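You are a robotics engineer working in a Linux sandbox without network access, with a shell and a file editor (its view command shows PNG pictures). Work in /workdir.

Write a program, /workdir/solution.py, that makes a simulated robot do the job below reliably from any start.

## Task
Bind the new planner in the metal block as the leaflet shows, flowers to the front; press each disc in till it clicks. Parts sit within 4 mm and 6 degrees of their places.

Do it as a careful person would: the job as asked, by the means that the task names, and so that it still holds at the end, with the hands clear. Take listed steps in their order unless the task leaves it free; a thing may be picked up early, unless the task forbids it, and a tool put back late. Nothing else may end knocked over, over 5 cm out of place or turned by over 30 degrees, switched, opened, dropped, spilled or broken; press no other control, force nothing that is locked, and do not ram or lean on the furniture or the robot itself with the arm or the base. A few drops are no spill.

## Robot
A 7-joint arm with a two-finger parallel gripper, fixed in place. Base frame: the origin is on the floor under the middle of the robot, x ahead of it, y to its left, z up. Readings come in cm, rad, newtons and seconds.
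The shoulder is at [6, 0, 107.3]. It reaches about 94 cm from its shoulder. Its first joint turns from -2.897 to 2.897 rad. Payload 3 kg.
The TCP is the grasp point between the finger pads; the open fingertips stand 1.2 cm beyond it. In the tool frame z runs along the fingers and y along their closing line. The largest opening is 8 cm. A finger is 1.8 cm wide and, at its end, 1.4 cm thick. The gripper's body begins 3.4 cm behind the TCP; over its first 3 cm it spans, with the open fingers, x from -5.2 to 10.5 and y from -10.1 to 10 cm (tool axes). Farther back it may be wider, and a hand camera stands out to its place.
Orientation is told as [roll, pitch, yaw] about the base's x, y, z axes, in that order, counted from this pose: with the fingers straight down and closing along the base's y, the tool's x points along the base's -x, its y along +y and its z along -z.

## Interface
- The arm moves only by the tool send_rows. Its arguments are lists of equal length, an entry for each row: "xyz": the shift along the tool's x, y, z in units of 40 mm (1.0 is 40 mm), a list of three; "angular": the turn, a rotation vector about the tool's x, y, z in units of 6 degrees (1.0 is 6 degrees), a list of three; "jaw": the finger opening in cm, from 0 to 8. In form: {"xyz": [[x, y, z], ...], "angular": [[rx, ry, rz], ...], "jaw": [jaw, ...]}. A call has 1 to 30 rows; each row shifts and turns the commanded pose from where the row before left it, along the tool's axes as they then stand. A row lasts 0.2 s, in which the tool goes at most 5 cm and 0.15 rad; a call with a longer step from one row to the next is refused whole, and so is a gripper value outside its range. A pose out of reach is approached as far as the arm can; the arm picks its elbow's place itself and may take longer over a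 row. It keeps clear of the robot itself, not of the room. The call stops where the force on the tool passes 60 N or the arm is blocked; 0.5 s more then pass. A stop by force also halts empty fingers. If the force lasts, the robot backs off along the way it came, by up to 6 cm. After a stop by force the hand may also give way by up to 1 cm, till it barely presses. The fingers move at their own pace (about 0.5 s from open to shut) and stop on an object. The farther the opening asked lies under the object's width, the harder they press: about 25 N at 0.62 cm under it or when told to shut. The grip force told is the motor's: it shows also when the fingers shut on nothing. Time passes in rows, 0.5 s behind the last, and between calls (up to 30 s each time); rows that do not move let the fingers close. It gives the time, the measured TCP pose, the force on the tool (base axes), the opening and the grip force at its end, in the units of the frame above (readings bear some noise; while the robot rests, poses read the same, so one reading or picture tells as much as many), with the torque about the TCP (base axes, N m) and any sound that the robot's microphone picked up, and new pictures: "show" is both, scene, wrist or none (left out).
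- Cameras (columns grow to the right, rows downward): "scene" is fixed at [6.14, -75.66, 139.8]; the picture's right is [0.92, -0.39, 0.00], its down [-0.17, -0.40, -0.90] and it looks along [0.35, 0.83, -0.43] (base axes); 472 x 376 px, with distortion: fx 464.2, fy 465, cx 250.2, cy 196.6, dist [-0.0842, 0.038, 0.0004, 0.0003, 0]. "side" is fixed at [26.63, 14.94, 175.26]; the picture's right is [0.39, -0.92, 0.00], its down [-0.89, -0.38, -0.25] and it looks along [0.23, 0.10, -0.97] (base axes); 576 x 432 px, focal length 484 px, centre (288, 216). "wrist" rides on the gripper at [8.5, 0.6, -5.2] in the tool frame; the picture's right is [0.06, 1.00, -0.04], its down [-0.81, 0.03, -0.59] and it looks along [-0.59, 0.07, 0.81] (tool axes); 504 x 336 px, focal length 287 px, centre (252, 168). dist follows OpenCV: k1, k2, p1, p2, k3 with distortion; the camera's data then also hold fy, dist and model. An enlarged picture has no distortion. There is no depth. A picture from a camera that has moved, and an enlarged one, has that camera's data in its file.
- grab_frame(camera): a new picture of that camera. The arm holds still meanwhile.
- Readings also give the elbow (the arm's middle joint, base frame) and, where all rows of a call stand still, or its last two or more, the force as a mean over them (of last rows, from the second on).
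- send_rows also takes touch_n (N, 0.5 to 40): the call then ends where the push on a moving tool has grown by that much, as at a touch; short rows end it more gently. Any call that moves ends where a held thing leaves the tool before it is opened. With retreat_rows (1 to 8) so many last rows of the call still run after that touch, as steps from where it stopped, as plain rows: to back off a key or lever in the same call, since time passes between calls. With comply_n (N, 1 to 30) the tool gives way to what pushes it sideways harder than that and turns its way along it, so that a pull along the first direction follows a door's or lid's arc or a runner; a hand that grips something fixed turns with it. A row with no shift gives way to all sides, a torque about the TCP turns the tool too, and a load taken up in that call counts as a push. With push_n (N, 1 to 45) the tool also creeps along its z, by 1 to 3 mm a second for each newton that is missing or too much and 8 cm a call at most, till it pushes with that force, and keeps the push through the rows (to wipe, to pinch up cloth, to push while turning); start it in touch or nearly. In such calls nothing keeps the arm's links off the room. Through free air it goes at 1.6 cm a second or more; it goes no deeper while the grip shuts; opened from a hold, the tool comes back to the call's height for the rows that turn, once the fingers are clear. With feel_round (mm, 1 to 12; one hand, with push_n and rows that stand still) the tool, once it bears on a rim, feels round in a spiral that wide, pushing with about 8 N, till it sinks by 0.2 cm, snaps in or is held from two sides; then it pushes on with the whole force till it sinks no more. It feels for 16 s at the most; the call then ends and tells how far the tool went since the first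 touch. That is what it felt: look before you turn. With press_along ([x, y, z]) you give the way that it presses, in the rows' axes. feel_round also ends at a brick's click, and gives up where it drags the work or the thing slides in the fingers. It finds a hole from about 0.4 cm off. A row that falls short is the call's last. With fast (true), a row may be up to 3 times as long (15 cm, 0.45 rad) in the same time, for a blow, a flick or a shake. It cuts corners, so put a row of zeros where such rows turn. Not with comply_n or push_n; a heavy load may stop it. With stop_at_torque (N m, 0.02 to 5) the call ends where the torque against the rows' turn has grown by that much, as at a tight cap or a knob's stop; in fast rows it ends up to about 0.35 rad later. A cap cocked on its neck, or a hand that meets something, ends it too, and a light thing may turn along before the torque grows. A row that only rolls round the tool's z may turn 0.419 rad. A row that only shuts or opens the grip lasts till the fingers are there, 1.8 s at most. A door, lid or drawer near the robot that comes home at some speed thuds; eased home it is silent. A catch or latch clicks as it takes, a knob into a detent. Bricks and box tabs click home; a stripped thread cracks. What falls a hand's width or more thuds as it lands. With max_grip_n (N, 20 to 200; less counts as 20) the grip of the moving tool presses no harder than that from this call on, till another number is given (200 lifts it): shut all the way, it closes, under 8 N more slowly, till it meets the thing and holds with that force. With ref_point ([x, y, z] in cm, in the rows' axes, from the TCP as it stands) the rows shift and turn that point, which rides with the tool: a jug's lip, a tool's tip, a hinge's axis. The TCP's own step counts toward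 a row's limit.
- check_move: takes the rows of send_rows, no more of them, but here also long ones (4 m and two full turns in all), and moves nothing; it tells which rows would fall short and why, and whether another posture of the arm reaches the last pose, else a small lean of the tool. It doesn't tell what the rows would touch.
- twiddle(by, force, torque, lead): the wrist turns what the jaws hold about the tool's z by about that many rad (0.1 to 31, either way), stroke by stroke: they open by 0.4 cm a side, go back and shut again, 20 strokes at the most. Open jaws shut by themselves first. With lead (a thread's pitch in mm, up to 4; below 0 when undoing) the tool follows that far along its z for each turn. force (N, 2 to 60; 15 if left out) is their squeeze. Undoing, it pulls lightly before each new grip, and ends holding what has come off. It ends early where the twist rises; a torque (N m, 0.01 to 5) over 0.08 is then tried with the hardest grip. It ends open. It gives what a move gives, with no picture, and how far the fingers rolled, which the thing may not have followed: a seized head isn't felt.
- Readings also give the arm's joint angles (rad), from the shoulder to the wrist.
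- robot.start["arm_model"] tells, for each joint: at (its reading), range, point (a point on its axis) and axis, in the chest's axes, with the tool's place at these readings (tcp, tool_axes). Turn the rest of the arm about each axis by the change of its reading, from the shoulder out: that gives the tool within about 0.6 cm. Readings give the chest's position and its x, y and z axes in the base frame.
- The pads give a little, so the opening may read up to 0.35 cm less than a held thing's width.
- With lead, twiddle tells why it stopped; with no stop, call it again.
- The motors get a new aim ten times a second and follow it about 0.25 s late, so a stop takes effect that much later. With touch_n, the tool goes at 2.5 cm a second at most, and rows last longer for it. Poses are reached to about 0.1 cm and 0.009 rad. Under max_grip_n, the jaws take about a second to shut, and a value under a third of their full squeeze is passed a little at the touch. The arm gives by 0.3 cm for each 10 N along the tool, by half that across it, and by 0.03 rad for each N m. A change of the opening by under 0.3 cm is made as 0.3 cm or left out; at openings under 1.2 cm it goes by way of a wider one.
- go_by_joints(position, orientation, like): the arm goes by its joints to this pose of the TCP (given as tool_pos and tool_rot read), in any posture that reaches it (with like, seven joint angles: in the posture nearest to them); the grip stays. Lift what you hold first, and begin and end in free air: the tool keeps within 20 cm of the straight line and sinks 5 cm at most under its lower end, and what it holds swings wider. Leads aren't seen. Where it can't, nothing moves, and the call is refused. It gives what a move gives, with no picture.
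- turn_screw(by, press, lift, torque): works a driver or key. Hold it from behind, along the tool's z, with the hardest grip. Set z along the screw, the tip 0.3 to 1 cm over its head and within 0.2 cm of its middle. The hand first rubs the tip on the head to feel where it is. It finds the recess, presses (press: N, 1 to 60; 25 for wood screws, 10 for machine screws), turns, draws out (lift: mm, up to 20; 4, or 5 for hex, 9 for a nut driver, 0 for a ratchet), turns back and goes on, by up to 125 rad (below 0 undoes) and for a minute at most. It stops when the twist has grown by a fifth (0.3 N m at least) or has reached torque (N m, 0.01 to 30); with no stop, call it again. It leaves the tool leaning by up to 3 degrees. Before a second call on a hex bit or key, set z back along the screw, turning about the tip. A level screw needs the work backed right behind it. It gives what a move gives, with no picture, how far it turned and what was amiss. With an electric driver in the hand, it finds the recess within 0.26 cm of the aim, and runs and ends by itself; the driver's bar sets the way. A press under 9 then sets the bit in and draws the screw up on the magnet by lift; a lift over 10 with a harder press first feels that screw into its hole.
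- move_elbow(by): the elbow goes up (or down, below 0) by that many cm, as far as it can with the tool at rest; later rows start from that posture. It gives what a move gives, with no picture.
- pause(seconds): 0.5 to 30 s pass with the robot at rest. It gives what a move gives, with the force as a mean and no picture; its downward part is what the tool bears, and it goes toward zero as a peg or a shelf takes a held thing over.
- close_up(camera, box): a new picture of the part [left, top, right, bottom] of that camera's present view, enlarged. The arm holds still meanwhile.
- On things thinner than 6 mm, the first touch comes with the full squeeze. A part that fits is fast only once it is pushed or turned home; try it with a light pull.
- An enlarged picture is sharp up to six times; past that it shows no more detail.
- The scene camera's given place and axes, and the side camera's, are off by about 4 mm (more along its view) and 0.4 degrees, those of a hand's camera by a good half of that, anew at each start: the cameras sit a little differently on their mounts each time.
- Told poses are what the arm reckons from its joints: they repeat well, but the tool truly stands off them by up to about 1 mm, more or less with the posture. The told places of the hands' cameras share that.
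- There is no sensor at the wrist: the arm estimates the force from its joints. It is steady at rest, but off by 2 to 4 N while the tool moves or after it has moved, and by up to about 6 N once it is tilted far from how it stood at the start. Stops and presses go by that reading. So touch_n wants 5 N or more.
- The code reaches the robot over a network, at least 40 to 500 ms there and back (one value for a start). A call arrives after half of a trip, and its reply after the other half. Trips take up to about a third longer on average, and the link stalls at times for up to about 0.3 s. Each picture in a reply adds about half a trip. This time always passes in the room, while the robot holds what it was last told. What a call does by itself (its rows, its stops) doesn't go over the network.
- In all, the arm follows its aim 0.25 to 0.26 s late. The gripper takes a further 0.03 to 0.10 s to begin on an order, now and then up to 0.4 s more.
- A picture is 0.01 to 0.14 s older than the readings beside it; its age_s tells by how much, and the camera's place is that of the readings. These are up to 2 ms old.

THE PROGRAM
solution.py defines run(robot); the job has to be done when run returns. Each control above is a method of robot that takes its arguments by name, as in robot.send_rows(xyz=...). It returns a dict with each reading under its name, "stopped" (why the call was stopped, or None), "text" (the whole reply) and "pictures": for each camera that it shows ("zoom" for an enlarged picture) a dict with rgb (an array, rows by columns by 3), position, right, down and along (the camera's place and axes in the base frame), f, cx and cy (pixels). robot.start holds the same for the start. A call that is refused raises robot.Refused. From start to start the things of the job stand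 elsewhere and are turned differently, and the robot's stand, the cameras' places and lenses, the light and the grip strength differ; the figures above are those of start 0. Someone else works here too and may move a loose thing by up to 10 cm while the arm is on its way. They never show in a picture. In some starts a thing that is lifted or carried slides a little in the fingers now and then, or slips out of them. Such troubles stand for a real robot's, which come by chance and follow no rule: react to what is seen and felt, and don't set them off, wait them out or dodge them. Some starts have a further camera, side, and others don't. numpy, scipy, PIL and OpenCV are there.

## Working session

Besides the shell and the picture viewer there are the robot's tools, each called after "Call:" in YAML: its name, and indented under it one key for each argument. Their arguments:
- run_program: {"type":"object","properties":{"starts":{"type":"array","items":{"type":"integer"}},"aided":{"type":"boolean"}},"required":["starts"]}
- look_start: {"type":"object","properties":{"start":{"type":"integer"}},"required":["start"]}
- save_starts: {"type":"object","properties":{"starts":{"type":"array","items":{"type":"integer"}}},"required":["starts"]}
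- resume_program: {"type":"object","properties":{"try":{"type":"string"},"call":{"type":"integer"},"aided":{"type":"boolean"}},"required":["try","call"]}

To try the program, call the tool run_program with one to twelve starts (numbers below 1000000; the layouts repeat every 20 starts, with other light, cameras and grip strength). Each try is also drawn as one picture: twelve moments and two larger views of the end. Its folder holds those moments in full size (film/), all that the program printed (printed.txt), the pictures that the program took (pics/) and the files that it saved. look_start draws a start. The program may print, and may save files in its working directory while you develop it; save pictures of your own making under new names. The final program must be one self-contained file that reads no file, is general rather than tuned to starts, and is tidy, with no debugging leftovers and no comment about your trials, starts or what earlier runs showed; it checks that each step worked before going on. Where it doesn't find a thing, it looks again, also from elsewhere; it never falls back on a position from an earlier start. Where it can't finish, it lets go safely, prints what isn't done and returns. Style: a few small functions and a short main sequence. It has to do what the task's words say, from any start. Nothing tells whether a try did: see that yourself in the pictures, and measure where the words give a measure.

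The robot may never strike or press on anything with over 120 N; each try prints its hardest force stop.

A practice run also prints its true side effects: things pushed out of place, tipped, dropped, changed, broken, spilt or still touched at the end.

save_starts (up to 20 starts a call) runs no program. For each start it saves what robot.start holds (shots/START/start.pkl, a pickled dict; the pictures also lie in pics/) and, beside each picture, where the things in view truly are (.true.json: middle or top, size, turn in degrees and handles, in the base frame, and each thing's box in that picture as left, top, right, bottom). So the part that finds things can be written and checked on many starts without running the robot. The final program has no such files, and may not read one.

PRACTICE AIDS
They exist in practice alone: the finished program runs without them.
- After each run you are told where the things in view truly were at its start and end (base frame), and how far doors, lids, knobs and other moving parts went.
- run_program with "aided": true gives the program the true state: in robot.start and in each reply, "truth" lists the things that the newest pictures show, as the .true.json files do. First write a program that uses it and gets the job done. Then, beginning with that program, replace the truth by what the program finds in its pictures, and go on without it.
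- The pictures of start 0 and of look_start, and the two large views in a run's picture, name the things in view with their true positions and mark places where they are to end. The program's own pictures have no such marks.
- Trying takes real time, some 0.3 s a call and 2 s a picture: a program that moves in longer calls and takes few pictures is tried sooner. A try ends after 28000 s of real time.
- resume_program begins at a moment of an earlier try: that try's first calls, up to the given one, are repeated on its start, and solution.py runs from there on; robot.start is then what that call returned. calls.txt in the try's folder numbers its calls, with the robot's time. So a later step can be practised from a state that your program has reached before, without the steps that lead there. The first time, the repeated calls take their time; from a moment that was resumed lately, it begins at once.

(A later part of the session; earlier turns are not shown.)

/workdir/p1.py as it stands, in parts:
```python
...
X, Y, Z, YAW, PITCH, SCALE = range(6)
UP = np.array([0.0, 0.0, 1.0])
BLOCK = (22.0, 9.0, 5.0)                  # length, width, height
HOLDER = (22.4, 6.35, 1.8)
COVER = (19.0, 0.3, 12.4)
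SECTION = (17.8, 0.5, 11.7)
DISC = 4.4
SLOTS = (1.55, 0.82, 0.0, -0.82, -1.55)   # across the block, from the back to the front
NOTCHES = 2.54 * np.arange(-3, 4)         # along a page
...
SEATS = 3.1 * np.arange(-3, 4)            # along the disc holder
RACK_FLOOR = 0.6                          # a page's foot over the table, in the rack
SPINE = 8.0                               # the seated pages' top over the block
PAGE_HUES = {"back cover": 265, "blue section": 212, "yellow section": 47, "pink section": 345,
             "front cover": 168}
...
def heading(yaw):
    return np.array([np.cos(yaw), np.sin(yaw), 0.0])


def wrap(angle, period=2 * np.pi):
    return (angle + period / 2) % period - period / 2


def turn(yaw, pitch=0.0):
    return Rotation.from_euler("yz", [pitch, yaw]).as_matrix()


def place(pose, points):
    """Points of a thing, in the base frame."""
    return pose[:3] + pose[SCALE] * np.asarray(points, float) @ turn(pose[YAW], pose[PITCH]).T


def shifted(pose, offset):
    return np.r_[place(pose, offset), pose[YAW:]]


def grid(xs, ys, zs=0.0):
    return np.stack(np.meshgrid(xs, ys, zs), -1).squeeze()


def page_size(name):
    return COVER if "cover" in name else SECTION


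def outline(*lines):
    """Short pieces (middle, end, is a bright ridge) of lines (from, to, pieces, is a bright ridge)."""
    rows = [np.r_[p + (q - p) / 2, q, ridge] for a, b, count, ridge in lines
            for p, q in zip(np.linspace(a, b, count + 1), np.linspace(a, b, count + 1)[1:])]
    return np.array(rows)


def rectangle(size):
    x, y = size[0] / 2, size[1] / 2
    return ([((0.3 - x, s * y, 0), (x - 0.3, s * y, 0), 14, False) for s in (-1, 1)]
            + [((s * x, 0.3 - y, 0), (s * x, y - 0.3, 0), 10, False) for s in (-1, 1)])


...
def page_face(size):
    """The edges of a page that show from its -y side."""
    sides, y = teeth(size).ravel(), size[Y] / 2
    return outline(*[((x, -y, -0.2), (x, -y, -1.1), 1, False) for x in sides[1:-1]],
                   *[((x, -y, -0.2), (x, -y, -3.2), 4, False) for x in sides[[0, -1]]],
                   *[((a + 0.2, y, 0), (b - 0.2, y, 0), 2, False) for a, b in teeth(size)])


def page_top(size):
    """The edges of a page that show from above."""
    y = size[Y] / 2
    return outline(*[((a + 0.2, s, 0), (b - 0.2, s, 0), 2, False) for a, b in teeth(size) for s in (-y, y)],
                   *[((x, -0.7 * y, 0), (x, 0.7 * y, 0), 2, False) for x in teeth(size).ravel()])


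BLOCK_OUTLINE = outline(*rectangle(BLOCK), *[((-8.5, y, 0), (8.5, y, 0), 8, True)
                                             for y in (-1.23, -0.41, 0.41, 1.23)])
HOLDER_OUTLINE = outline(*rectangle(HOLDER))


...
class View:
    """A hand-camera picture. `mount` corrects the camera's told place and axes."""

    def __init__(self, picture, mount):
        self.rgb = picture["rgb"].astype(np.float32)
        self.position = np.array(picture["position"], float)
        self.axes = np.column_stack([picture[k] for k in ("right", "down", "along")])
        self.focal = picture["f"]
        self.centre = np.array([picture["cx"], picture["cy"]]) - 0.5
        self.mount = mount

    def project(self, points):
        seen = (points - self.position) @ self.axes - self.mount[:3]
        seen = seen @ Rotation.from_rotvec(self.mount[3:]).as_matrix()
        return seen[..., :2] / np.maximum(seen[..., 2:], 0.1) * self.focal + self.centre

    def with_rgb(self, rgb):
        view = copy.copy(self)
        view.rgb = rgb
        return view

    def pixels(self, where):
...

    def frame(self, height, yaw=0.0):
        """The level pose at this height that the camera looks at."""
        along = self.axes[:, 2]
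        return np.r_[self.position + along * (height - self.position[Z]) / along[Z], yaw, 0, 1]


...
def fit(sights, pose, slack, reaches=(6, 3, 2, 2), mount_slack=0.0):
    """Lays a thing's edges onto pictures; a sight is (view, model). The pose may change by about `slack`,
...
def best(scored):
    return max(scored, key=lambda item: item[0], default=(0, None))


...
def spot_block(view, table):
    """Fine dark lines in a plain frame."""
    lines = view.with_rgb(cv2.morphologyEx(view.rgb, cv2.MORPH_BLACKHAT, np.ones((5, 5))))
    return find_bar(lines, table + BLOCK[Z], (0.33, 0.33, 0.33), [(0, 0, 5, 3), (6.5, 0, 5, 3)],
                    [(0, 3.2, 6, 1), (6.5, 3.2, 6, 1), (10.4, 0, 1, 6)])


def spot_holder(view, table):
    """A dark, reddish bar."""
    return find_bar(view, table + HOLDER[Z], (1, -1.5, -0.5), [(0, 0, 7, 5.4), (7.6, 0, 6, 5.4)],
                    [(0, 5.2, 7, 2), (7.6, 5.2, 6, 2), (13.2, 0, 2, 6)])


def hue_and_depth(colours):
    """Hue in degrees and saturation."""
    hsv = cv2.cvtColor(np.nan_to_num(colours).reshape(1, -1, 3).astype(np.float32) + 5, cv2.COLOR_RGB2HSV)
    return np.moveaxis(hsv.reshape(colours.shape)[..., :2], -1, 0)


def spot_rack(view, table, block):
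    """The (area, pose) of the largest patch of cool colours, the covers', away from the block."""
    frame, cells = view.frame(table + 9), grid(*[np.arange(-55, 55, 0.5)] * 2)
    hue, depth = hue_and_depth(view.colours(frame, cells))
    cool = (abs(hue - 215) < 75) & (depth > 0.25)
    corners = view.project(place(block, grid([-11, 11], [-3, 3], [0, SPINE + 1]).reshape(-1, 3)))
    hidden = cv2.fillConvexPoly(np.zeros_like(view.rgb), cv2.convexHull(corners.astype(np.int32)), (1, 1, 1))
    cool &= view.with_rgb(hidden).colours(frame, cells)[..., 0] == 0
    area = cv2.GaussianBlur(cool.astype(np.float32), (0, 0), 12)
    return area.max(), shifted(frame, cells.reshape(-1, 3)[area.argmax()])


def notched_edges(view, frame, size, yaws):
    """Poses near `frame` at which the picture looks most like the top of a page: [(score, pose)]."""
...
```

View /workdir/v/m.png

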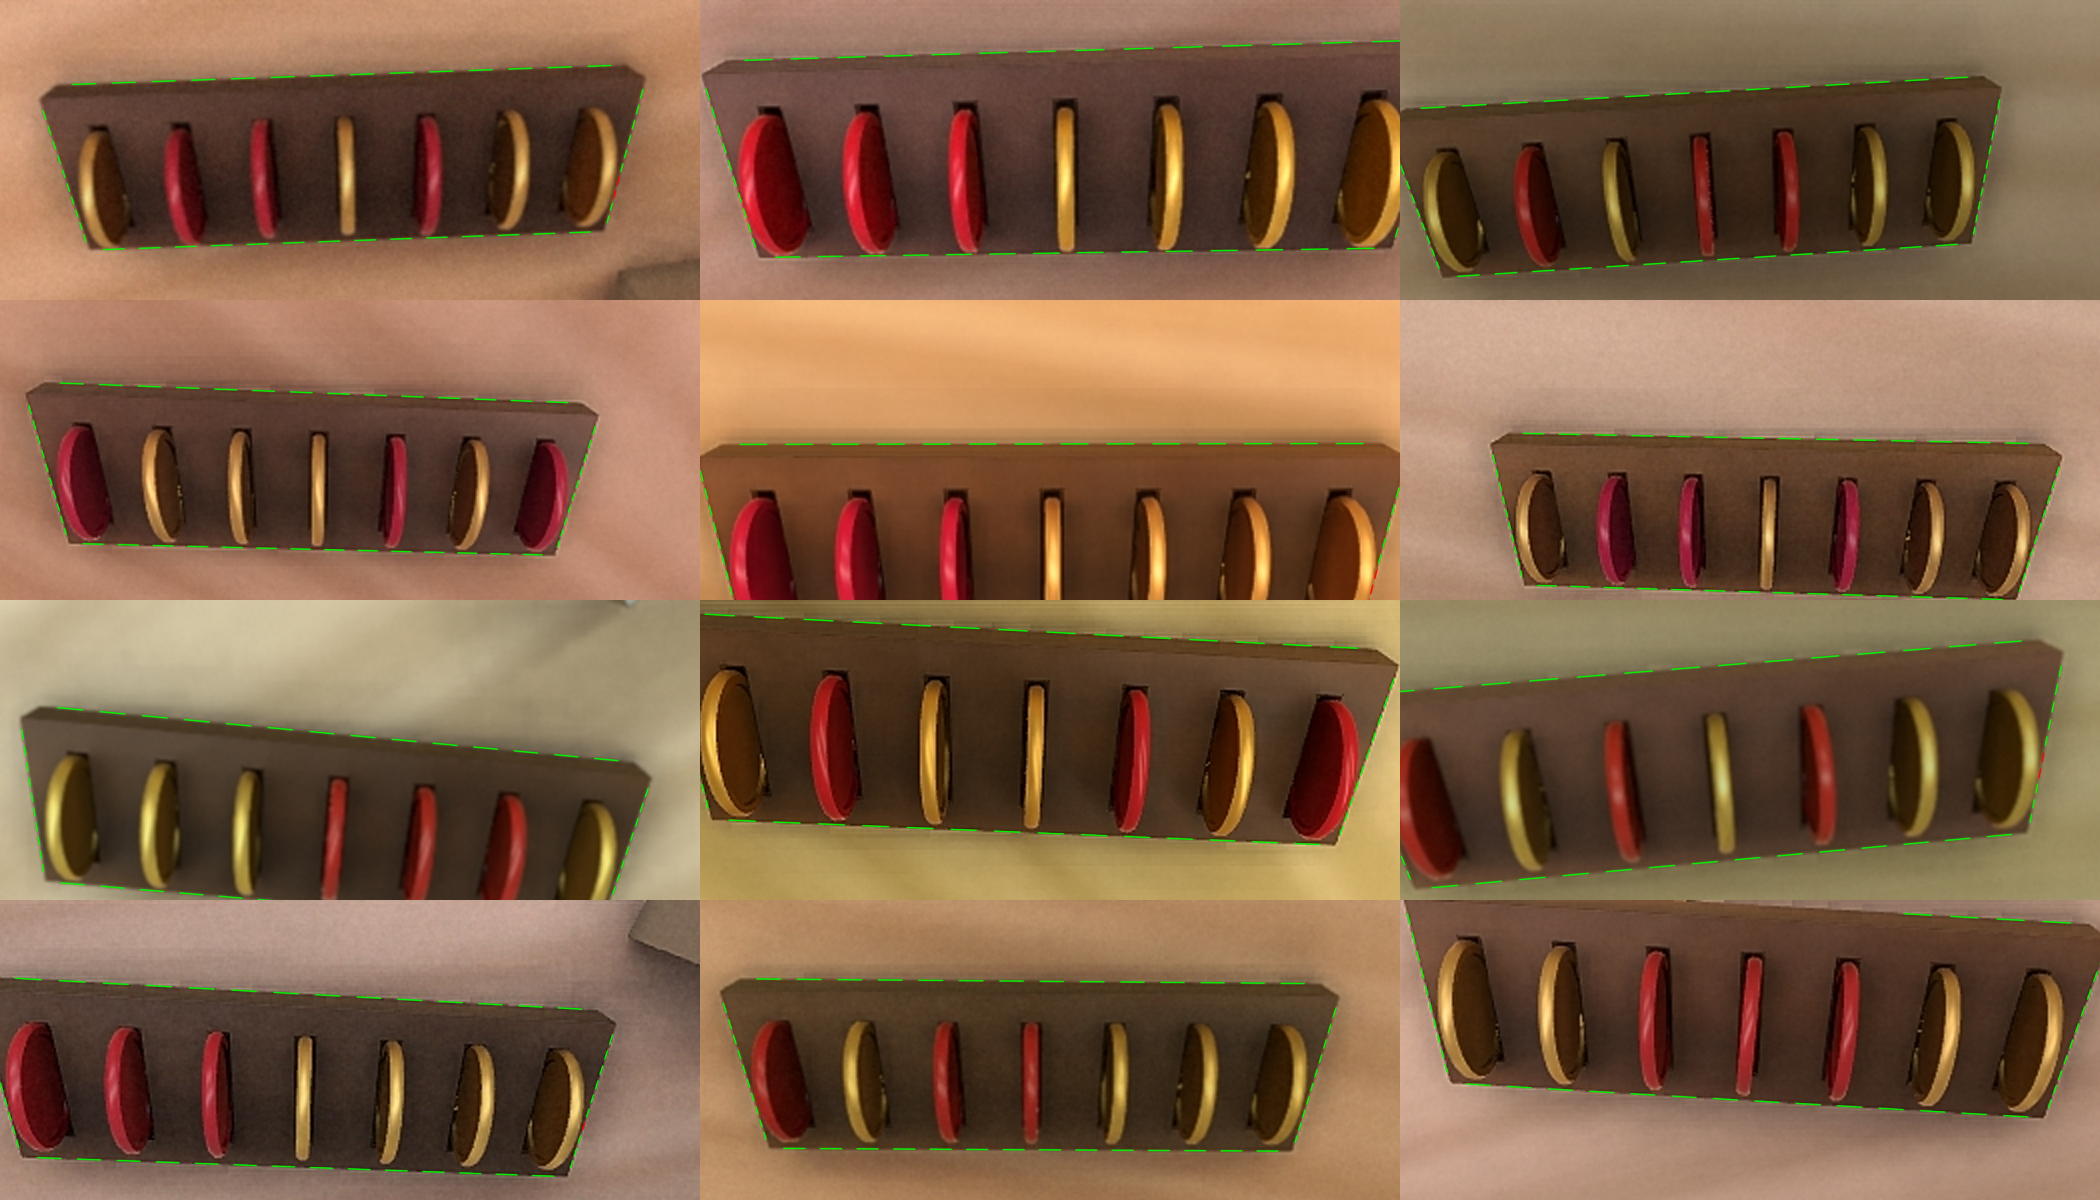

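```bash
cd /workdir && python3 - <<'EOF'
s=open('p1.py').read()
s=s.replace('''HOLDER_OUTLINE = outline(*rectangle(HOLDER))
''','''HOLDER_FROM_ABOVE = outline(*rectangle(HOLDER))
HOLDER_FROM_FRONT = outline(*rectangle(HOLDER)[1:], (*grid([-10.9, 10.9], -HOLDER[Y] / 2, -HOLDER[Z]), 14, False))
''')
s=s.replace('''    def with_rgb(self, rgb):
        view = copy.copy(self)
        view.rgb = rgb
        return view
''','''    def altered(self, **changes):
        view = copy.copy(self)
        vars(view).update(changes)
        return view

    def without(self, pose, corners):
        """This view with a box blanked out."""
        hull = cv2.convexHull(self.project(place(pose, corners.reshape(-1, 3))).astype(np.int32))
        return self.altered(rgb=cv2.fillConvexPoly(self.rgb.copy(), hull, (np.nan,) * 3))
''')
s=s.replace('view.with_rgb(cv2.morph','view.altered(rgb=cv2.morph')
a=s.index("    hue, depth = hue_and_depth(view.colours(frame, cells))"); b=s.index("    area = cv2.GaussianBlur(cool")
s=s[:a]+'''    hue, depth = hue_and_depth(view.without(block, grid([-11, 11], [-3, 3], [0, SPINE + 1])).colours(frame, cells))
    cool = (abs(hue - 215) < 75) & (depth > 0.25)
'''+s[b:]
s=s.replace('''    def __init__(self, picture, mount):
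        self.rgb = picture["rgb"].astype(np.float32)''','''    def __init__(self, picture, mount, white=1.0):
        self.rgb = np.ascontiguousarray(picture["rgb"] / white, np.float32)''')
s+='''

def fit_face(view, size, pose):
    return best(fit([(view, page_face(size))], shifted(pose, [0, y, 0]), [0.5, 0.5, 0.05, 0.02, 0, 0], (4, 2, 2))
                for y in (-0.3, 0, 0.3, 0.6))


def read_rack(view, rack):
    """The poses of the pages in the rack, by name. `rack` is a guess, on the table."""
    found = []
    for size in (COVER, SECTION):
        tops = shifted(rack, [0, 0, RACK_FLOOR + size[Z]])
        for score, guess in notched_edges(view, tops, size, rack[YAW] + np.radians(np.arange(-4, 5))):
            share, pose = fit_face(view, size, guess)
            hue, depth = hue_and_depth(view.colour(pose, grid(NOTCHES[1:] - 1.27, -size[Y] / 2, [-0.3, -0.6, -0.9])))
            name = min(PAGE_HUES, key=lambda name: abs(wrap(PAGE_HUES[name] - hue, 360)))
            if page_size(name) == size and share > 0.6 and depth > 0.15:
                found.append((score + share, name, pose))
                note("page", name, score, share, hue, depth, pose)  #D
    return {name: pose for score, name, pose in sorted(found, key=lambda page: page[0]) if score > 1.0}
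'''
s=s.replace('''    def frame(self, height, yaw=0.0):''','''    def colour(self, pose, points):
        colours = self.colours(pose, points).reshape(-1, 3)
        return np.ma.median(np.ma.masked_invalid(colours), 0).filled(0)

    def frame(self, height, yaw=0.0):''')
open('p1.py','w').write(s)
EOF
cat > p2.py <<'EOF'


# ---------------------------------------------------------------- the arm

SHOULDER = np.array([6.0, 0.0, 107.3])
ARM_LENGTH = 71.5                         # from the shoulder to the wrist, nearly stretched
DOWN = np.diag([-1.0, 1.0, -1.0])
OPEN = 8.0


class Trouble(Exception):
    """A step could not be done."""


def azimuth(point):
    return np.arctan2(point[Y] - SHOULDER[Y], point[X] - SHOULDER[X])


def radius(point):
    return np.hypot(*(point[:2] - SHOULDER[:2]))


def twist(point, yaw):
    """How far the last joint stands from the middle of its range."""
    return wrap(yaw - azimuth(point) - np.pi / 4)


def easier(point, yaw):
    """This yaw or its opposite, whichever twists the wrist less."""
    return min((yaw, yaw + np.pi), key=lambda yaw: abs(twist(point, yaw)))


def hand_axes(attitude):
    """Forward, left and up of the hand, for its tilt about x and y and its yaw."""
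    return Rotation.from_rotvec(attitude * [1, 1, 0]).as_matrix() @ turn(attitude[Z])


def stance(point, yaw, at, pitch):
    """The TCP and attitude that bring the hand's point `at` to `point`, leaning out only as far as reach demands."""
    outward = heading(azimuth(point))
    yaw = azimuth(point) + np.pi / 4 + twist(point, yaw)
    for lean in np.arange(0, 1.2, 0.003):
        attitude = pitch * heading(yaw + np.pi / 2) - lean * np.cross(UP, outward) + yaw * UP
        axes = hand_axes(attitude)
        tcp = point[:3] - axes @ at
        aside = np.cross(axes[:, Z], np.cross(tcp - SHOULDER, axes[:, Z]))
        wrist = tcp + 20.7 * axes[:, Z] - 8.8 * aside / np.linalg.norm(aside)
        if np.linalg.norm(wrist - SHOULDER) < ARM_LENGTH:
            break
    return tcp, attitude


class Arm:
    """Moves in base coordinates. A point `at` of the hand is [forward, left, up] from the TCP."""

    def __init__(self, robot):
        self.robot = robot
        self.jaw = OPEN
        self.mount, self.white = np.zeros(6), np.ones(3)
        self.read(robot.start)
        self.safe_height = SHOULDER[Z]

    def read(self, reply):
        self.reply = reply
        self.tcp = np.array(reply["tool_pos"], float)
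        self.axes = Rotation.from_euler("xyz", reply["tool_rot"]).as_matrix()
        tilt = np.cross(UP, self.axes[:, Z]) / np.sinc(np.arccos(min(self.axes[Z, Z], 1)) / np.pi)
        level = hand_axes(tilt).T @ self.axes
        joints = reply["joint angles"]
        wound = joints[0] + joints[2] - joints[6]
        self.attitude = tilt + UP * (wound + wrap(np.arctan2(level[Y, X], level[X, X]) - wound))

    def send(self, stances, **options):
        steps = list(zip([(self.tcp, self.axes), *stances], stances))
        self.read(self.robot.send_rows(
            xyz=[(DOWN @ a.T @ (q - p) / 4).tolist() for (p, a), (q, _) in steps],
            angular=[(DOWN @ Rotation.from_matrix(a.T @ b).as_rotvec(degrees=True) / 6).tolist()
                     for (_, a), (_, b) in steps],
            jaw=[self.jaw] * len(steps), **options))

    def go(self, point, yaw, at=(0, 0, 0), pitch=0.0, step=4.5, **options):
        """Goes straight there. Tells whether a touch ended the move."""
        tcp, attitude = stance(point, yaw, at, pitch)
        if abs(wrap(attitude[Z] - self.attitude[Z])) < 0.2:
            attitude[Z] = self.attitude[Z] + wrap(attitude[Z] - self.attitude[Z])
        while True:
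            count = int(max(np.linalg.norm(tcp - self.tcp) / step, np.linalg.norm(attitude - self.attitude) / 0.13)) + 1
            path = zip(np.linspace(self.tcp, tcp, count + 1), np.linspace(self.attitude, attitude, count + 1))
            self.send([(p, hand_axes(a)) for p, a in path][1:31], **options)
            if count <= 30 or self.reply["stopped"]:
                return bool(self.reply["stopped"])

    def rise(self):
        if self.tcp[Z] < self.safe_height - 0.5:
            self.go(np.r_[self.tcp[:2], self.safe_height], self.attitude[Z])

    def travel(self, point, yaw, at=(0, 0, 0), pitch=0.0):
        """Goes there over everything on the table."""
        tcp, _ = stance(point, yaw, at, pitch)
        self.rise()
        if tcp[Z] < self.safe_height - 0.5:
            self.go(np.r_[tcp[:2], self.safe_height], yaw)
        self.go(point, yaw, at, pitch)

    def settle(self, point, yaw, at):
        """Works off the last millimetre by which the hand's point `at` misses its aim."""
        aim = stance(point, yaw, at, 0.0)[1][Z]
        for _ in range(8):
            miss = point[:3] - self.tcp - self.axes @ at
            askew = wrap(aim - self.attitude[Z])
            along, across, _ = abs(miss @ self.axes)
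            if along < 0.06 and across + 4.5 * abs(askew) < 0.055:
                break
            self.send([(self.tcp + 0.8 * miss, self.axes @ turn(0.8 * askew))])
        note("settled", miss @ self.axes, askew)  #D

    def grip(self, jaw):
        self.jaw = float(jaw)
        self.send([(self.tcp, self.axes)] * 2)

    def holds(self):
        return self.jaw == 0 and 0.15 < self.reply["width"] < 0.8

    def look(self):
        return View(self.robot.grab_frame(camera="wrist")["pictures"]["wrist"], self.mount, self.white)

    def view(self, point, yaw, at=(0, 0, 0), pitch=0.0):
        """A picture from there, or with as much of that yaw as the wrist allows."""
        self.travel(point, yaw - twist(point, yaw) + np.clip(twist(point, yaw), -2.6, 2.6), at, pitch)
        return self.look()

    def in_hand(self, view):
        """The newest view, with the hand's frame in place of the base frame."""
        return view.altered(position=(view.position - self.tcp) @ self.axes, axes=self.axes.T @ view.axes)


# ---------------------------------------------------------------- finding things

class Bench:
    """Where the things on the table are."""

    def __init__(self, arm):
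        self.arm = arm
        self.table, self.scale = 74.0, 1.0    # rough, till the block is measured
        self.block = self.rack = self.holder = None
        self.overview = []

    def guesses(self, what, last, spot, least):
        """Likely poses of a thing: where it was, where the overview shows it, then from new overviews."""
        if last is not None:
            yield last
        for reach, first in ((0, 0), (52, -5), (44, -22), (58, -22)):
            if reach:
                sweep = np.radians(np.arange(first, 120, 35))[::1 if azimuth(self.arm.tcp) < 0.8 else -1]
                self.overview = [self.arm.view(SHOULDER + reach * heading(a) + 17 * UP, a, pitch=0.35) for a in sweep]
            score, pose = best(map(spot, self.overview))
            note("guess", what, reach, score, pose)  #D
            if score > least:
                yield np.r_[pose[:SCALE], self.scale]
        raise Trouble(f"the {what} was not found")

    def measure_block(self):
        """Views from all sides give the block's pose and front, the camera's mount and its white."""
        arm = self.arm
        for pose in self.guesses("block", None, lambda view: spot_block(view, self.table), 0.5):
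            views, flanks = [], {}
            for quarter in sorted((-1, 0, 1, 2), key=lambda k: twist(pose, pose[YAW] + k * np.pi / 2)):
                yaw = pose[YAW] + quarter * np.pi / 2
                if quarter % 2:
                    views.append(arm.view(pose, yaw, (8, 0, -26), 0.6))
                views.append(arm.view(pose, yaw, (4 * (quarter % 2), 0, -13)))
                flanks[-quarter] = views[-1]
            arm.mount[:] = 0
            _, pose = fit([(view, BLOCK_OUTLINE) for view in views], pose, [2, 2, 2, 0.1, 0, 0.05], (24, 16))
            share, pose = fit([(view, BLOCK_OUTLINE) for view in views], pose, [1, 1, 1, 0.05, 0, 0.05],
                              (16, 8, 4, 2, 2), [0.25, 0.25, 0.35, 0.005, 0.005, 0.005])
            label = {side: flanks[side].colour(pose, grid(np.arange(-4, 4.1, 0.5), side * 4.5, [-3, -2.5, -2])).sum()
                     / (flanks[side].colour(pose, grid([-8, -7, 7, 8], side * 4.5, [-3, -2.5, -2])).sum() + 1)
                     for side in (-1, 1)}
            note("block", share, pose, arm.mount, label)  #D
            if share > 0.6 and abs(label[1] - label[-1]) > 0.12:
                break
        pose[YAW] += np.pi * (label[1] < label[-1])
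        self.block, self.scale = pose, pose[SCALE]
        self.table = pose[Z] - BLOCK[Z] * self.scale
        grey = np.array([view.colour(pose, grid(np.arange(-9, 10), [-3.2, 3.2])) for view in views])
        arm.white = np.median(grey / grey.mean(1, keepdims=True), 0)
        self.overview = [view.altered(rgb=view.rgb / arm.white) for view in self.overview]
        arm.safe_height = self.table + 29

    def spot_rack(self, view):
        area, pose = spot_rack(view, self.table, self.block)
        if area > 0.08:
            tops = np.r_[pose[:2], self.table + 13 * self.scale, 0, 0, self.scale]
            score, edge = best(notched_edges(view, tops, COVER, np.radians(np.arange(0, 180, 2))))
            if score > 0.25:
                return area + score, np.r_[pose[:2], self.table, edge[YAW:]]
        return 0, None

    def find_pages(self, name):
        """The pages in the rack; this one is among them."""
        for rack in self.guesses(name, self.rack, self.spot_rack, 0):
            rack[YAW] = azimuth(rack) - np.pi / 2 + wrap(rack[YAW] + np.pi / 2 - azimuth(rack), np.pi)
            pages = read_rack(self.arm.view(rack, rack[YAW] + np.pi / 2, (7, 0, -32)), rack)
            if name in pages:
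                self.rack = np.mean(list(pages.values()), 0)
                self.rack[Z] = self.table
                return pages

    def check_block(self, view, held):
        """Whether the block still stands where it did."""
        view = view.without(self.block, grid([-9.8, 9.8], [-2, 2], [0, SPINE + 0.3]))
        view = view.without(np.r_[self.arm.tcp, self.arm.attitude[Z], 0, 1], held)
        share, pose = fit([(view, BLOCK_OUTLINE)], self.block, [0.3, 0.3, 0.03, 0.02, 0, 0])
        note("check block", share, (pose - self.block)[:3] @ turn(pose[YAW]), pose[YAW] - self.block[YAW])  #D
        return share > 0.5

    def find_holder(self):
        for guess in self.guesses("disc holder", self.holder, lambda view: spot_holder(view, self.table), 0.45):
            yaw = easier(guess, guess[YAW] + np.pi / 2)
            guess[YAW] = yaw - np.pi / 2
            sights = [(self.arm.view(guess, yaw, (8, 0, -28), 0.6), HOLDER_FROM_ABOVE),
                      (self.arm.view(guess, yaw, (4, 0, -17)), HOLDER_FROM_FRONT)]
            _, pose = fit(sights[:1], guess, [2, 2, 0, 0.1, 0, 0], (16, 8, 4))
            share, pose = fit(sights, pose, [1, 1, 0.3, 0.05, 0, 0])
            note("holder", share, pose)  #D
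            if share > 0.65:
                self.holder = pose
                return sights[1][0]


# ---------------------------------------------------------------- the job

PAGE_BITE = 0.7
DISC_BITE = 0.6


def slide_rack(arm, page, distance):
    yaw = easier(page, page[YAW])
    arm.jaw = 1.8
    arm.travel(page, yaw, (0, 0, -2))
    arm.go(page, yaw, (0, 0, 1.8), step=0.5, touch_n=8)
    arm.grip(0)
    arm.go(page[:3] + distance * heading(page[YAW] + np.pi / 2), yaw, (0, 0, 1.8), step=0.4, touch_n=25)
    arm.grip(1.8)
    arm.rise()


def bind_page(arm, bench, name, slot):
    size = page_size(name)
    for _ in range(6):
        arm.jaw = OPEN
        pages = bench.find_pages(name)
        page = pages[name]
        outward = np.sin(azimuth(page) - page[YAW])
        if radius(page) > 79.5:
            distance = (max(map(radius, pages.values())) - 78) / max(outward, 0.6)
            slide_rack(arm, min(pages.values(), key=radius), -distance)
            bench.drawn += distance
            bench.rack = shifted(bench.rack, [0, -distance, 0])
            continue
        if name == "front cover" and bench.drawn:
            distance = min(bench.drawn, (79 - radius(page)) / max(outward, 0.6))
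            slide_rack(arm, page, distance)
            bench.drawn = 0
            bench.rack = shifted(bench.rack, [0, distance, 0])
            continue
        front = arm.view(page, page[YAW] + np.pi / 2, (6, 0, -11))
        share, page = fit_face(front, size, page)
        note("face", share, page)  #D
        hue, depth = hue_and_depth(front.colours(page, grid(np.arange(-7, 7, 0.2), -0.15, np.arange(-8, -2, 0.2))))
        flowers = np.mean((abs(hue - PAGE_HUES[name]) > 50) | (depth < 0.2))
        note("flowers", flowers)  #D
        if name == "front cover":
            flip = np.pi * (flowers < 0.08)
            yaw, turned = min(((page[YAW] + k, flip + k) for k in (0, np.pi)), key=lambda way: max(
                abs(twist(page, way[0])), abs(twist(bench.block, bench.block[YAW] + way[1]))))
        else:
            yaw, turned = easier(page, page[YAW]), easier(bench.block, bench.block[YAW]) - bench.block[YAW]
        arm.jaw = 2.4
        arm.travel(page, yaw, (0, 0, -7))
        top = arm.look()
        edge, seen = fit([(front, page_face(size)), (top, page_top(size))], page, [0.5, 0.5, 0.2, 0.02, 0, 0], (4, 2, 2))
        note("edge", edge, seen)  #D
        if share < 0.6 or edge < 0.25:
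            continue
        yaw += seen[YAW] - page[YAW]
        page = seen
        height = size[Z] * bench.scale
        foot = np.array([0, 0, PAGE_BITE - height])
        arm.go(page, yaw, (0, 0, -1.8))
        if arm.go(page, yaw, (0, 0, PAGE_BITE), step=0.5, touch_n=8):
            continue
        arm.settle(page[:3] - height * UP, yaw, foot)
        arm.grip(0)
        if not arm.holds():
            arm.grip(2.4)
            continue
        foot = (page[:3] - height * UP - arm.tcp) @ arm.axes * [1, 0, 1]
        hold = np.r_[0, 0, PAGE_BITE, 0, 0, bench.scale]
        slack = [0.5, 0.1, 0.5, 0.02, 0.05, 0]
        share, hold = fit([(arm.in_hand(arm.look()), page_top(size))], hold, slack, (10, 5, 3))
        note("shut", share, hold, foot)  #D
        arm.go(arm.tcp + 3.6 * UP, yaw, step=1)
        arm.rise()
        yaw = bench.block[YAW] + turned
        beside, mouth = place(bench.block, [[0, slot - 2, 0], [0, slot, 0]])
        held = grid([-10, 10], [-0.4, 0.4], [1, -13])
        if arm.holds():
            arm.go(np.r_[beside[:2], arm.safe_height], yaw)
        view = arm.look()
        if not arm.holds():
            note("LOST")  #D
            continue
        bench.check_block(view, held)
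        note("carried", *fit([(arm.in_hand(view), page_top(size))], hold, slack, (10, 5, 3)))  #D
        arm.go(beside + 2 * UP, yaw, foot, step=2)
        arm.go(mouth + 1.5 * UP, yaw, foot, step=1)
        arm.settle(mouth + 1.5 * UP, yaw, foot)
        view = arm.look()
        bench.check_block(view, held)
        note("over", *fit([(arm.in_hand(view), page_top(size))], hold, slack, (10, 5, 3)))  #D
        arm.go(mouth + 0.4 * UP, yaw, foot, step=0.3, touch_n=8)
        arm.settle(mouth + 0.4 * UP, yaw, foot)
        if arm.go(mouth - 0.8 * UP, yaw, foot, step=0.2, touch_n=8):
            arm.look()
            raise Trouble(f"the {name} did not enter its slot")
        arm.go(mouth + (SPINE * bench.scale + 1.5 + foot[Z]) * UP, yaw, foot, step=0.3, touch_n=8)
        arm.grip(2)
        arm.go(arm.tcp + 6 * UP, yaw)
        note("after", *fit([(arm.look(), page_top(size))], shifted(bench.block, [0, slot, SPINE]), [0.05, 0.2, 0.5, 0.02, 0, 0]))  #D
        return
    raise Trouble(f"the {name} could not be taken")


def bind_disc(arm, bench, colour, notch):
    for _ in range(4):
        if bench.discs is None:
            arm.jaw = OPEN
            view = bench.find_holder()
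            hue, depth = hue_and_depth(np.array([view.colour(bench.holder, grid(x, np.linspace(-1, 1, 7), 1.1)) for x in SEATS]))
            note("discs", hue, depth)  #D
            order = np.argsort(wrap(hue, 360))
            bench.discs = {"red": list(SEATS[order[:3]]), "gold": list(SEATS[order[3:]])}
        yaw = bench.holder[YAW] + np.pi / 2
        seat = bench.discs[colour].pop()
        top = place(bench.holder, [seat, 0, 3.1])
        arm.jaw = 1.7
        arm.travel(top, yaw, (0, 0, -4))
        share, pose = fit([(arm.look(), HOLDER_FROM_FRONT)], bench.holder, [0.3, 0.3, 0, 0.02, 0, 0])
        note("pre disc", share, (pose - bench.holder)[:3] @ turn(pose[YAW]))  #D
        arm.go(top, yaw, (0, 0, -1.8))
        arm.go(top, yaw, (0, 0, DISC_BITE), step=0.5, touch_n=8)
        middle = np.array([0, 0, DISC_BITE - DISC / 2 * bench.scale])
        arm.settle(top, yaw, (0, 0, DISC_BITE))
        arm.grip(0)
        arm.look()
        arm.go(arm.tcp + 3 * UP, yaw, step=1)
        arm.rise()
        yaw = easier(bench.block, bench.block[YAW] + np.pi / 2)
        home = place(bench.block, [notch, 0, SPINE + 0.9])
        if arm.holds():
            arm.travel(home + 5 * UP, yaw, middle)
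        view = arm.look()
        if not arm.holds():
            note("LOST")  #D
            return
        bench.check_block(view, grid([-2.4, 2.4], [-2, 2], [1, -4]))
        arm.go(home + 2.6 * UP, yaw, middle, step=1)
        arm.settle(home + 2.6 * UP, yaw, middle)
        arm.look()
        arm.go(home - 1.0 * UP, yaw, middle, step=0.15, touch_n=8)
        note("touch", "snap" in arm.reply["text"], arm.tcp + middle - home, arm.reply["contact_force"])  #D
        for _ in range(8):
            if "snap" in arm.reply["text"] or arm.reply["contact_force"][Z] > 20:
                break
            arm.send([(arm.tcp - 0.15 * UP, arm.axes)])
            note("push", "snap" in arm.reply["text"], arm.tcp + middle - home, arm.reply["contact_force"])  #D
        arm.grip(1.2)
        arm.go(arm.tcp + 5 * UP, yaw)
        arm.look()
        return


def run(robot):
    arm = Arm(robot)
    bench = Bench(arm)
    bench.drawn, bench.discs = 0, None
    try:
        bench.measure_block()
        for name, slot in zip(PAGE_HUES, SLOTS):
            note("PAGE", name)  #D
            bind_page(arm, bench, name, slot)
        for colour, notches in (("gold", NOTCHES[0::2]), ("red", NOTCHES[1::2])):
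            for notch in notches:
                note("DISC", colour, notch)  #D
                bind_disc(arm, bench, colour, notch)
    except Trouble as trouble:
        print("Not finished:", trouble)
    arm.rise()
EOF
cat > spy.py <<'EOF'


# ---- development logging
import pickle, traceback, time
LOG = []
def note(*a):
    LOG.append(dict(kind='note', args=copy.deepcopy(a)))
class Spy:
    def __init__(s, robot):
        s._r = robot; s.start = robot.start; s.Refused = robot.Refused; s.n = 0
        LOG.append(dict(kind='start', truth=robot.start.get('truth')))
    def __getattr__(s, name):
        def call(**kw):
            r = getattr(s._r, name)(**kw); s.n += 1
            e = {k: v for k, v in r.items() if k != 'pictures'}
            for cam, pic in (r.get('pictures') or {}).items():
                e['pic'] = dict(pic, rgb=cv2.imencode('.png', pic['rgb'])[1])
            LOG.append(dict(kind=name, n=s.n, kw=kw, r=e))
            return r
        return call
_run = run
def run(robot):
    try:
        _run(Spy(robot))
    except Exception:
        traceback.print_exc(); print(traceback.format_exc()[-600:])
    pickle.dump(LOG, open('log.pkl', 'wb'))
EOF
cat > build.sh <<'EOF'
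#!/bin/sh
# build.sh dev|final
if [ "$1" = final ]; then cat p1.py p2.py | grep -v '#D$' > solution.py; else cat p1.py p2.py spy.py > solution.py; fi
cat p1.py p2.py spy.py > dev.py
python3 -c "import solution"
EOF
chmod +x build.sh; ./build.sh dev
cat > show.py <<'EOF'
import sys,pickle,numpy as np,cv2
np.set_printoptions(precision=3,suppress=True,linewidth=200)
STD=('t','tool_pos','tool_rot','contact_force','moment','width','grasp_force','joint angles','elbow',"joints allow a turn about the tool's z of",'chest position','chest axes')
def load(d): return pickle.load(open(f'runs/{d}/log.pkl','rb'))
def pic(e): p=dict(e['r']['pic']); p['rgb']=cv2.imdecode(p['rgb'],1); return p
def f(a):
    if isinstance(a,(float,np.floating)): return f'{a:.3f}'.rstrip('0')
    if isinstance(a,np.ndarray) and a.ndim==0: return f(float(a))
    if isinstance(a,(np.ndarray,list,tuple)): return '['+' '.join(f(x) for x in a)+']'
    if isinstance(a,dict): return '{'+' '.join(f'{k}:{f(v)}' for k,v in a.items())+'}'
    return str(a)
def extra(r): return [l for l in r['text'].split('\n') if l.split(':')[0] not in STD and 'as a mean' not in l and 'mean' not in l.split(':')[0]]
if __name__=='__main__':
    L=load(sys.argv[1]); lo,hi=(int(sys.argv[2]),int(sys.argv[3])) if len(sys.argv)>3 else (0,9999); full=len(sys.argv)>4; n=0
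    for e in L:
        n=e.get('n',n)
        if not lo<=n<=hi: continue
        if e['kind']=='note': print(n,*map(f,e['args']))
        elif e['kind']=='send_rows':
            r=e['r']
            if full or r['stopped'] or extra(r): print(n,'  >',r['t'],r['tool_pos'],r['tool_rot'],'F',r['contact_force'],'w',r['width'],extra(r))
        elif full and 'r' in e: print(n,'  ',e['kind'])
EOF
```

```text
(no output)
```

Call:
run_program:
  starts: [0,2]
  aided: true

```text
start 0: the program ran to its end; ended at 528 s after 351 calls; force stops 0; side effects: none; picture: runs/009_start0/film.png
truly, at the start (base frame, cm): binding block middle [47.8, 27.6, 76.8], turned 27.0 degrees; front cover middle [49.0, 51.6, 81.1], turned -71.0 degrees; pink section middle [56.7, 54.2, 80.7], turned 109.0 degrees; yellow section middle [41.5, 49.0, 80.7], turned 109.0 degrees; blue section middle [52.9, 52.9, 80.7], turned 109.0 degrees; back cover middle [45.2, 50.3, 81.1], turned -71.0 degrees; binding disc middle [61.3, 9.8, 77.0], turned -124.0 degrees; binding disc middle [57.8, 4.7, 77.0], turned -124.0 degrees; binding disc middle [59.5, 7.2, 77.0], turned -124.0 degrees; binding disc middle [52.5, -3.0, 77.0], turned -124.0 degrees; binding disc middle [54.3, -0.4, 77.0], turned -124.0 degrees; binding disc middle [50.8, -5.6, 77.0], turned -126.0 degrees; binding disc middle [56.0, 2.1, 77.0], turned -124.0 degrees; page rack middle [49.1, 51.6, 76.0], turned -71.0 degrees
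truly, at the end (base frame, cm): binding block middle [47.8, 27.6, 76.8], turned 27.0 degrees; front cover middle [48.5, 26.1, 81.1], turned 27.0 degrees; pink section middle [48.1, 26.8, 81.4], turned 27.0 degrees; yellow section middle [47.8, 27.6, 81.4], turned 27.0 degrees; blue section middle [47.4, 28.3, 81.4], turned 27.0 degrees; back cover middle [47.1, 28.9, 81.1], turned -153.0 degrees; binding disc middle [54.6, 31.1, 88.2], turned 27.0 degrees; binding disc middle [52.3, 29.9, 88.2], turned 27.0 degrees; binding disc middle [50.0, 28.7, 88.2], turned 27.0 degrees; binding disc middle [43.2, 25.3, 88.2], turned 27.0 degrees; binding disc middle [45.5, 26.4, 88.2], turned 27.0 degrees; binding disc middle [45.5, 18.8, 74.5], turned 128.0 degrees; binding disc middle [41.0, 24.1, 88.2], turned 27.0 degrees; page rack middle [48.7, 51.4, 76.0], turned -71.0 degrees; disc rack middle [55.9, 2.2, 75.2], turned -124.0 degrees; leaflet middle [86.6, 19.3, 87.9], turned -88.0 degrees

start 2: the program ran to its end; ended at 491 s after 369 calls; force stops 0; side effects: none; picture: runs/009_start2/film.png
truly, at the start (base frame, cm): binding block middle [38.2, 48.1, 76.1], turned 12.0 degrees; front cover middle [24.2, 74.9, 80.6], turned -10.0 degrees; pink section middle [22.7, 66.7, 80.2], turned -10.0 degrees; yellow section middle [25.7, 83.3, 80.2], turned -10.0 degrees; blue section middle [24.9, 79.1, 80.2], turned 170.0 degrees; back cover middle [23.4, 70.7, 80.6], turned -10.0 degrees; binding disc middle [62.9, 39.3, 76.3], turned -74.0 degrees; binding disc middle [66.5, 26.7, 76.3], turned -74.0 degrees; binding disc middle [63.8, 36.2, 76.3], turned -74.0 degrees; binding disc middle [67.3, 23.6, 76.3], turned -74.0 degrees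; binding disc middle [64.7, 33.0, 76.3], turned -74.0 degrees; binding disc middle [68.2, 20.4, 76.3], turned -74.0 degrees; binding disc middle [65.6, 29.9, 76.3], turned -74.0 degrees
truly, at the end (base frame, cm): binding block middle [38.2, 48.1, 76.1], turned 12.0 degrees; front cover middle [38.6, 46.5, 80.6], turned 12.0 degrees; pink section middle [38.4, 47.3, 81.0], turned -168.0 degrees; yellow section middle [38.2, 48.2, 81.0], turned -168.0 degrees; blue section middle [38.0, 49.0, 81.0], turned 12.0 degrees; back cover middle [37.8, 49.8, 80.6], turned -168.0 degrees; binding disc middle [40.8, 48.7, 88.1], turned 12.0 degrees; binding disc middle [38.2, 48.2, 88.1], turned 12.0 degrees; binding disc middle [45.9, 50.5, 88.1], turned 12.0 degrees; binding disc middle [33.0, 47.1, 88.1], turned 12.0 degrees; binding disc middle [35.6, 47.6, 88.1], turned 12.0 degrees; binding disc middle [43.4, 49.3, 88.1], turned 12.0 degrees; binding disc middle [30.3, 46.5, 88.1], turned 12.0 degrees; disc rack middle [65.4, 29.8, 74.4], turned -74.0 degrees; leaflet middle [76.1, 64.3, 87.2], turned -48.0 degrees; page rack middle [24.0, 74.3, 75.2], turned -9.0 degrees
```

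```bash
cd /workdir
python3 show.py 009_start0 | cut -c1-170 | sed 's/0\./\./g'
```

```text
0 guess block 0 0 None
9 guess block 52 1.193 [47.87 27.248 79. .471 . 1.]
32 block .912 [47.75 27.552 79.341 .468 . 1.002] [.128 .057 .106 .007 .001 -.] {-1:.416 1:.959}
32 PAGE back cover
32 guess back cover 0 .998 [49.06 51.169 74.329 1.885 . 1.002]
35 page front cover .651 .895 172.116 .273 [48.911 51.513 87.334 -1.243 . 1.002]
35 page back cover .618 .921 276.289 .337 [45.11 5.228 87.335 -1.243 . 1.002]
35 page blue section .655 .895 217.558 .369 [52.867 52.879 86.605 -1.247 . 1.002]
35 page yellow section .647 1. 46.557 .555 [41.479 49.002 86.67 -1.243 . 1.002]
35 page pink section .573 .947 352.986 .288 [56.656 54.155 86.59 -1.245 . 1.002]
38 face .842 [45.222 5.209 87.35 -1.244 . 1.002]
38 flowers .53
42 edge .816 [45.118 5.161 87.471 -1.243 . 1.002]
47 settled [-.015 .029 .051] -.004
49 shut .607 [.073 .007 .768 .001 -.001 1.002] [-.006 . -11.708]
53 check block .55 [.075 .009 .001] -.001
53 carried .714 [.147 .033 .736 .002 -.01 1.002]
55 settled [-. .012 -.031] .004
56 check block .65 [-.007 -.012 -.] -.001
56 over .621 [.027 .047 .741 -.002 .008 1.002]
57 settled [.009 -.014 -.001] -.005
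62 after .907 [47.038 28.921 87.407 .467 . 1.002]
62 PAGE blue section
65 page front cover .677 .947 158.39 .266 [48.812 51.481 87.339 -1.243 . 1.002]
65 page blue section .649 .921 218.996 .37 [52.798 52.848 86.612 -1.245 . 1.002]
65 page yellow section .59 1. 45.548 .546 [41.405 48.953 86.644 -1.242 . 1.002]
65 page pink section .586 .947 353.346 .288 [56.583 54.128 86.59 -1.242 . 1.002]
68 face .947 [52.888 52.896 86.595 -1.244 . 1.002]
68 flowers .295
72 edge .593 [52.816 52.861 86.701 -1.237 . 1.002]
74 settled [-.026 .013 .011] -.004
76 shut .538 [-.028 .147 .794 .02 -.007 1.002] [-.016 . -11.027]
80 check block .55 [-.015 -.001 -.] -.002
80 carried .615 [.007 .143 .807 .002 -.005 1.002]
84 settled [-.009 -.003 .038] .002
85 check block .6 [.005 -.017 .] -.001
85 over .577 [-.018 .143 .783 .001 -.008 1.002]
86 settled [-.009 .041 -.022] .002
91 after .778 [47.338 28.351 87.401 .479 . 1.002]
91 PAGE yellow section
94 page front cover .623 .921 16.743 .258 [48.789 51.47 87.328 -1.242 . 1.002]
94 page yellow section .591 1. 46.129 .549 [41.398 48.932 86.649 -1.241 . 1.002]
94 page pink section .58 .895 356.913 .285 [56.562 54.125 86.604 -1.242 . 1.002]
97 face 1. [41.49 48.952 86.686 -1.243 . 1.002]
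97 flowers .053
101 edge .611 [41.5 48.967 86.699 -1.248 . 1.002]
107 settled [-.016 -.023 .029] -.
109 shut .607 [.107 .018 .836 .002 -.013 1.002] [.022 -. -1.979]
110   > 162.0 [41.44, 48.93, 89.51] [-.001, -.002, 1.894] F [.1, -.2, -.1] w .0 ['stopped in row 4: the held thing left the tool; the commanded pose is now the meas
112 LOST
114 page front cover .631 .921 159.635 .255 [48.701 51.41 87.323 -1.25 . 1.002]
114 page yellow section .601 1. 46.925 .554 [41.276 48.938 86.644 -1.248 . 1.002]
114 page pink section .562 .842 357.264 .287 [56.464 54.014 86.606 -1.25 . 1.002]
117 face 1. [41.387 48.951 86.661 -1.25 . 1.002]
117 flowers .053
121 edge .519 [41.374 48.937 86.703 -1.247 . 1.002]
125 settled [.018 .044 .103] -.002
127 shut .643 [.08 .025 .88 .002 -.003 1.002] [.009 . -1.935]
131 check block .55 [-. .03 .] -.002
131 carried .464 [.017 .129 .876 .024 -.002 1.002]
133 settled [-.05 -.051 .015] .
134 check block .6 [.008 .016 .] -.001
134 over .464 [.033 .051 .881 .021 .009 1.002]
135 settled [. -.002 -.034] .002
140 after .815 [47.762 27.624 87.391 .479 . 1.002]
140 PAGE pink section
143 page front cover .659 .921 159.318 .247 [48.7 51.437 87.316 -1.249 . 1.002]
143 page pink section .564 .921 356.578 .286 [56.471 54.048 86.602 -1.249 . 1.002]
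146 face .868 [56.554 54.048 86.578 -1.25 . 1.002]
146 flowers .618
150 edge .789 [56.485 54.019 86.713 -1.24 . 1.002]
152 settled [-.025 -.026 -.066] -.004
154 shut .667 [.069 .032 .702 -.001 -.002 1.002] [-.015 . -11.104]
158 check block .5 [-. .016 .] -.001
158 carried .467 [.077 .012 .708 -.023 -.003 1.002]
166 settled [.051 -.02 -.005] .002
167 check block .55 [-. .013 .] .
167 over .448 [.102 .063 .649 .023 -.023 1.002]
169 settled [-.02 .038 .005] -.003
174 after .87 [48.054 26.823 87.409 .47 . 1.002]
174 PAGE front cover
177 page front cover .48 .895 159.45 .251 [48.678 51.391 87.335 -1.246 . 1.002]
180 face .895 [48.74 51.402 87.317 -1.247 . 1.002]
180 flowers .465
184 edge .759 [48.658 51.398 87.425 -1.246 . 1.002]
188 settled [.011 .042 .055] .001
190 shut .679 [.052 .005 .784 -.001 -.007 1.002] [.07 . -11.715]
194 check block . [. . .] .
194 carried .577 [-.117 -.01 .933 -.003 .019 1.002]
196 settled [-. .027 .045] -.005
197 check block .6 [-.649 .009 .007] -.006
197 over .5 [.168 .04 .788 .004 -.036 1.002]
199 settled [.022 -.017 -.055] .004
204 after .442 [48.481 26.237 87.439 .468 . 1.002]
204 DISC gold -7.62
204 guess disc holder 0 1.049 [55.933 2.331 76.129 .995 . 1.]
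211 holder .979 [55.895 2.191 76.164 4.112 . 1.002]
211 discs [26.31 28.37 353.377 41.569 33.624 1.024 .308] [.807 .805 .724 .558 .849 .766 .812]
215 pre disc .842 [-.069 .091 .]
217 settled [-.029 .017 .021] .002
224 check block .85 [.011 -.035 -.] -.004
225 settled [.003 .014 .017] .002
227   > 332.1 [4.99, 24.15, 89.85] [.002, .002, 2.045] F [-1.4, -.2, 1.3] w .39 ['heard: snap', "stopped in row 21: the force on the tool changed by as much as was a
227 touch True [.057 .045 -.017] [-1.4 -.2 1.3]
230 DISC gold -2.54
234 pre disc .761 [.041 .107 .]
239 settled [-.045 .026 .011] .003
246 check block 1. [.041 -.042 .03] -.002
247 settled [-.022 .036 -.053] -.002
249   > 367.1 [45.56, 26.4, 89.86] [.005, .005, 2.042] F [-.7, -2.0, 2.5] w .39 ['heard: snap', "stopped in row 21: the force on the tool changed by as much as was as
249 touch True [.082 -.003 -.007] [-.7 -2. 2.5]
252 DISC gold 2.54
256 pre disc 1. [.005 .088 .]
260 settled [.03 .02 .081] -.001
267 check block 1. [-.004 .007 .032] -.002
268 settled [.016 .028 .037] .002
270   > 40.8 [5.08, 28.73, 9.16] [-.002, .0, 2.042] F [-1.7, -.8, 1.9] w .39 ['heard: snap', "stopped in row 19: the force on the tool changed by as much as was as
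270 touch True [.058 .029 .293] [-1.7 -.8 1.9]
273 DISC gold 7.62
277 pre disc 1. [.008 .059 .]
279 settled [.018 -.019 -.089] -.007
286 check block 1. [-.039 .018 .028] .001
289 settled [-.029 .012 -.003] -.007
291   > 434.6 [54.55, 3.93, 9.14] [-.004, .007, 2.035] F [-.7, -1.1, 1.6] w .39 ['heard: snap', "stopped in row 21: the force on the tool changed by as much as was 
291 touch True [-.016 -.068 .273] [-.7 -1.1 1.6]
294 DISC red -5.08
298 pre disc .972 [.002 .095 .]
300 settled [.016 -.034 -.009] -.004
307 check block .8 [.016 -.032 -.] -.003
310 settled [-.039 .054 -.023] -.
312   > 467.6 [43.26, 25.26, 9.37] [-.004, -.001, 2.037] F [.6, -.4, 2.4] w .37 ['heard: snap', "stopped in row 18: the force on the tool changed by as much as was 
312 touch True [.054 .006 .503] [.6 -.4 2.4]
315 DISC red .
319 pre disc .969 [-.017 .108 .]
321 settled [-.047 -.008 -.009] -.001
326   > 489.6 [48.67, 17.49, 103.31] [.0, .002, 1.232] F [-.7, -1.2, -1.1] w .0 ['heard: thud', 'stopped in row 15: the held thing left the tool; the commanded pose i
328 LOST
328 DISC red 5.08
332 pre disc 1. [-.053 .099 .]
337 settled [.041 .045 .041] -.001
344 check block 1. [-.035 .021 .033] -.001
345 settled [.057 .032 -.003] -.001
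347   > 524.6 [52.36, 29.79, 89.89] [.0, .001, 2.04] F [.4, -1.4, 1.7] w .39 ['heard: snap', "stopped in row 23: the force on the tool changed by as much as was asked
347 touch True [.066 -.06 .023] [.4 -1.4 1.7]
```

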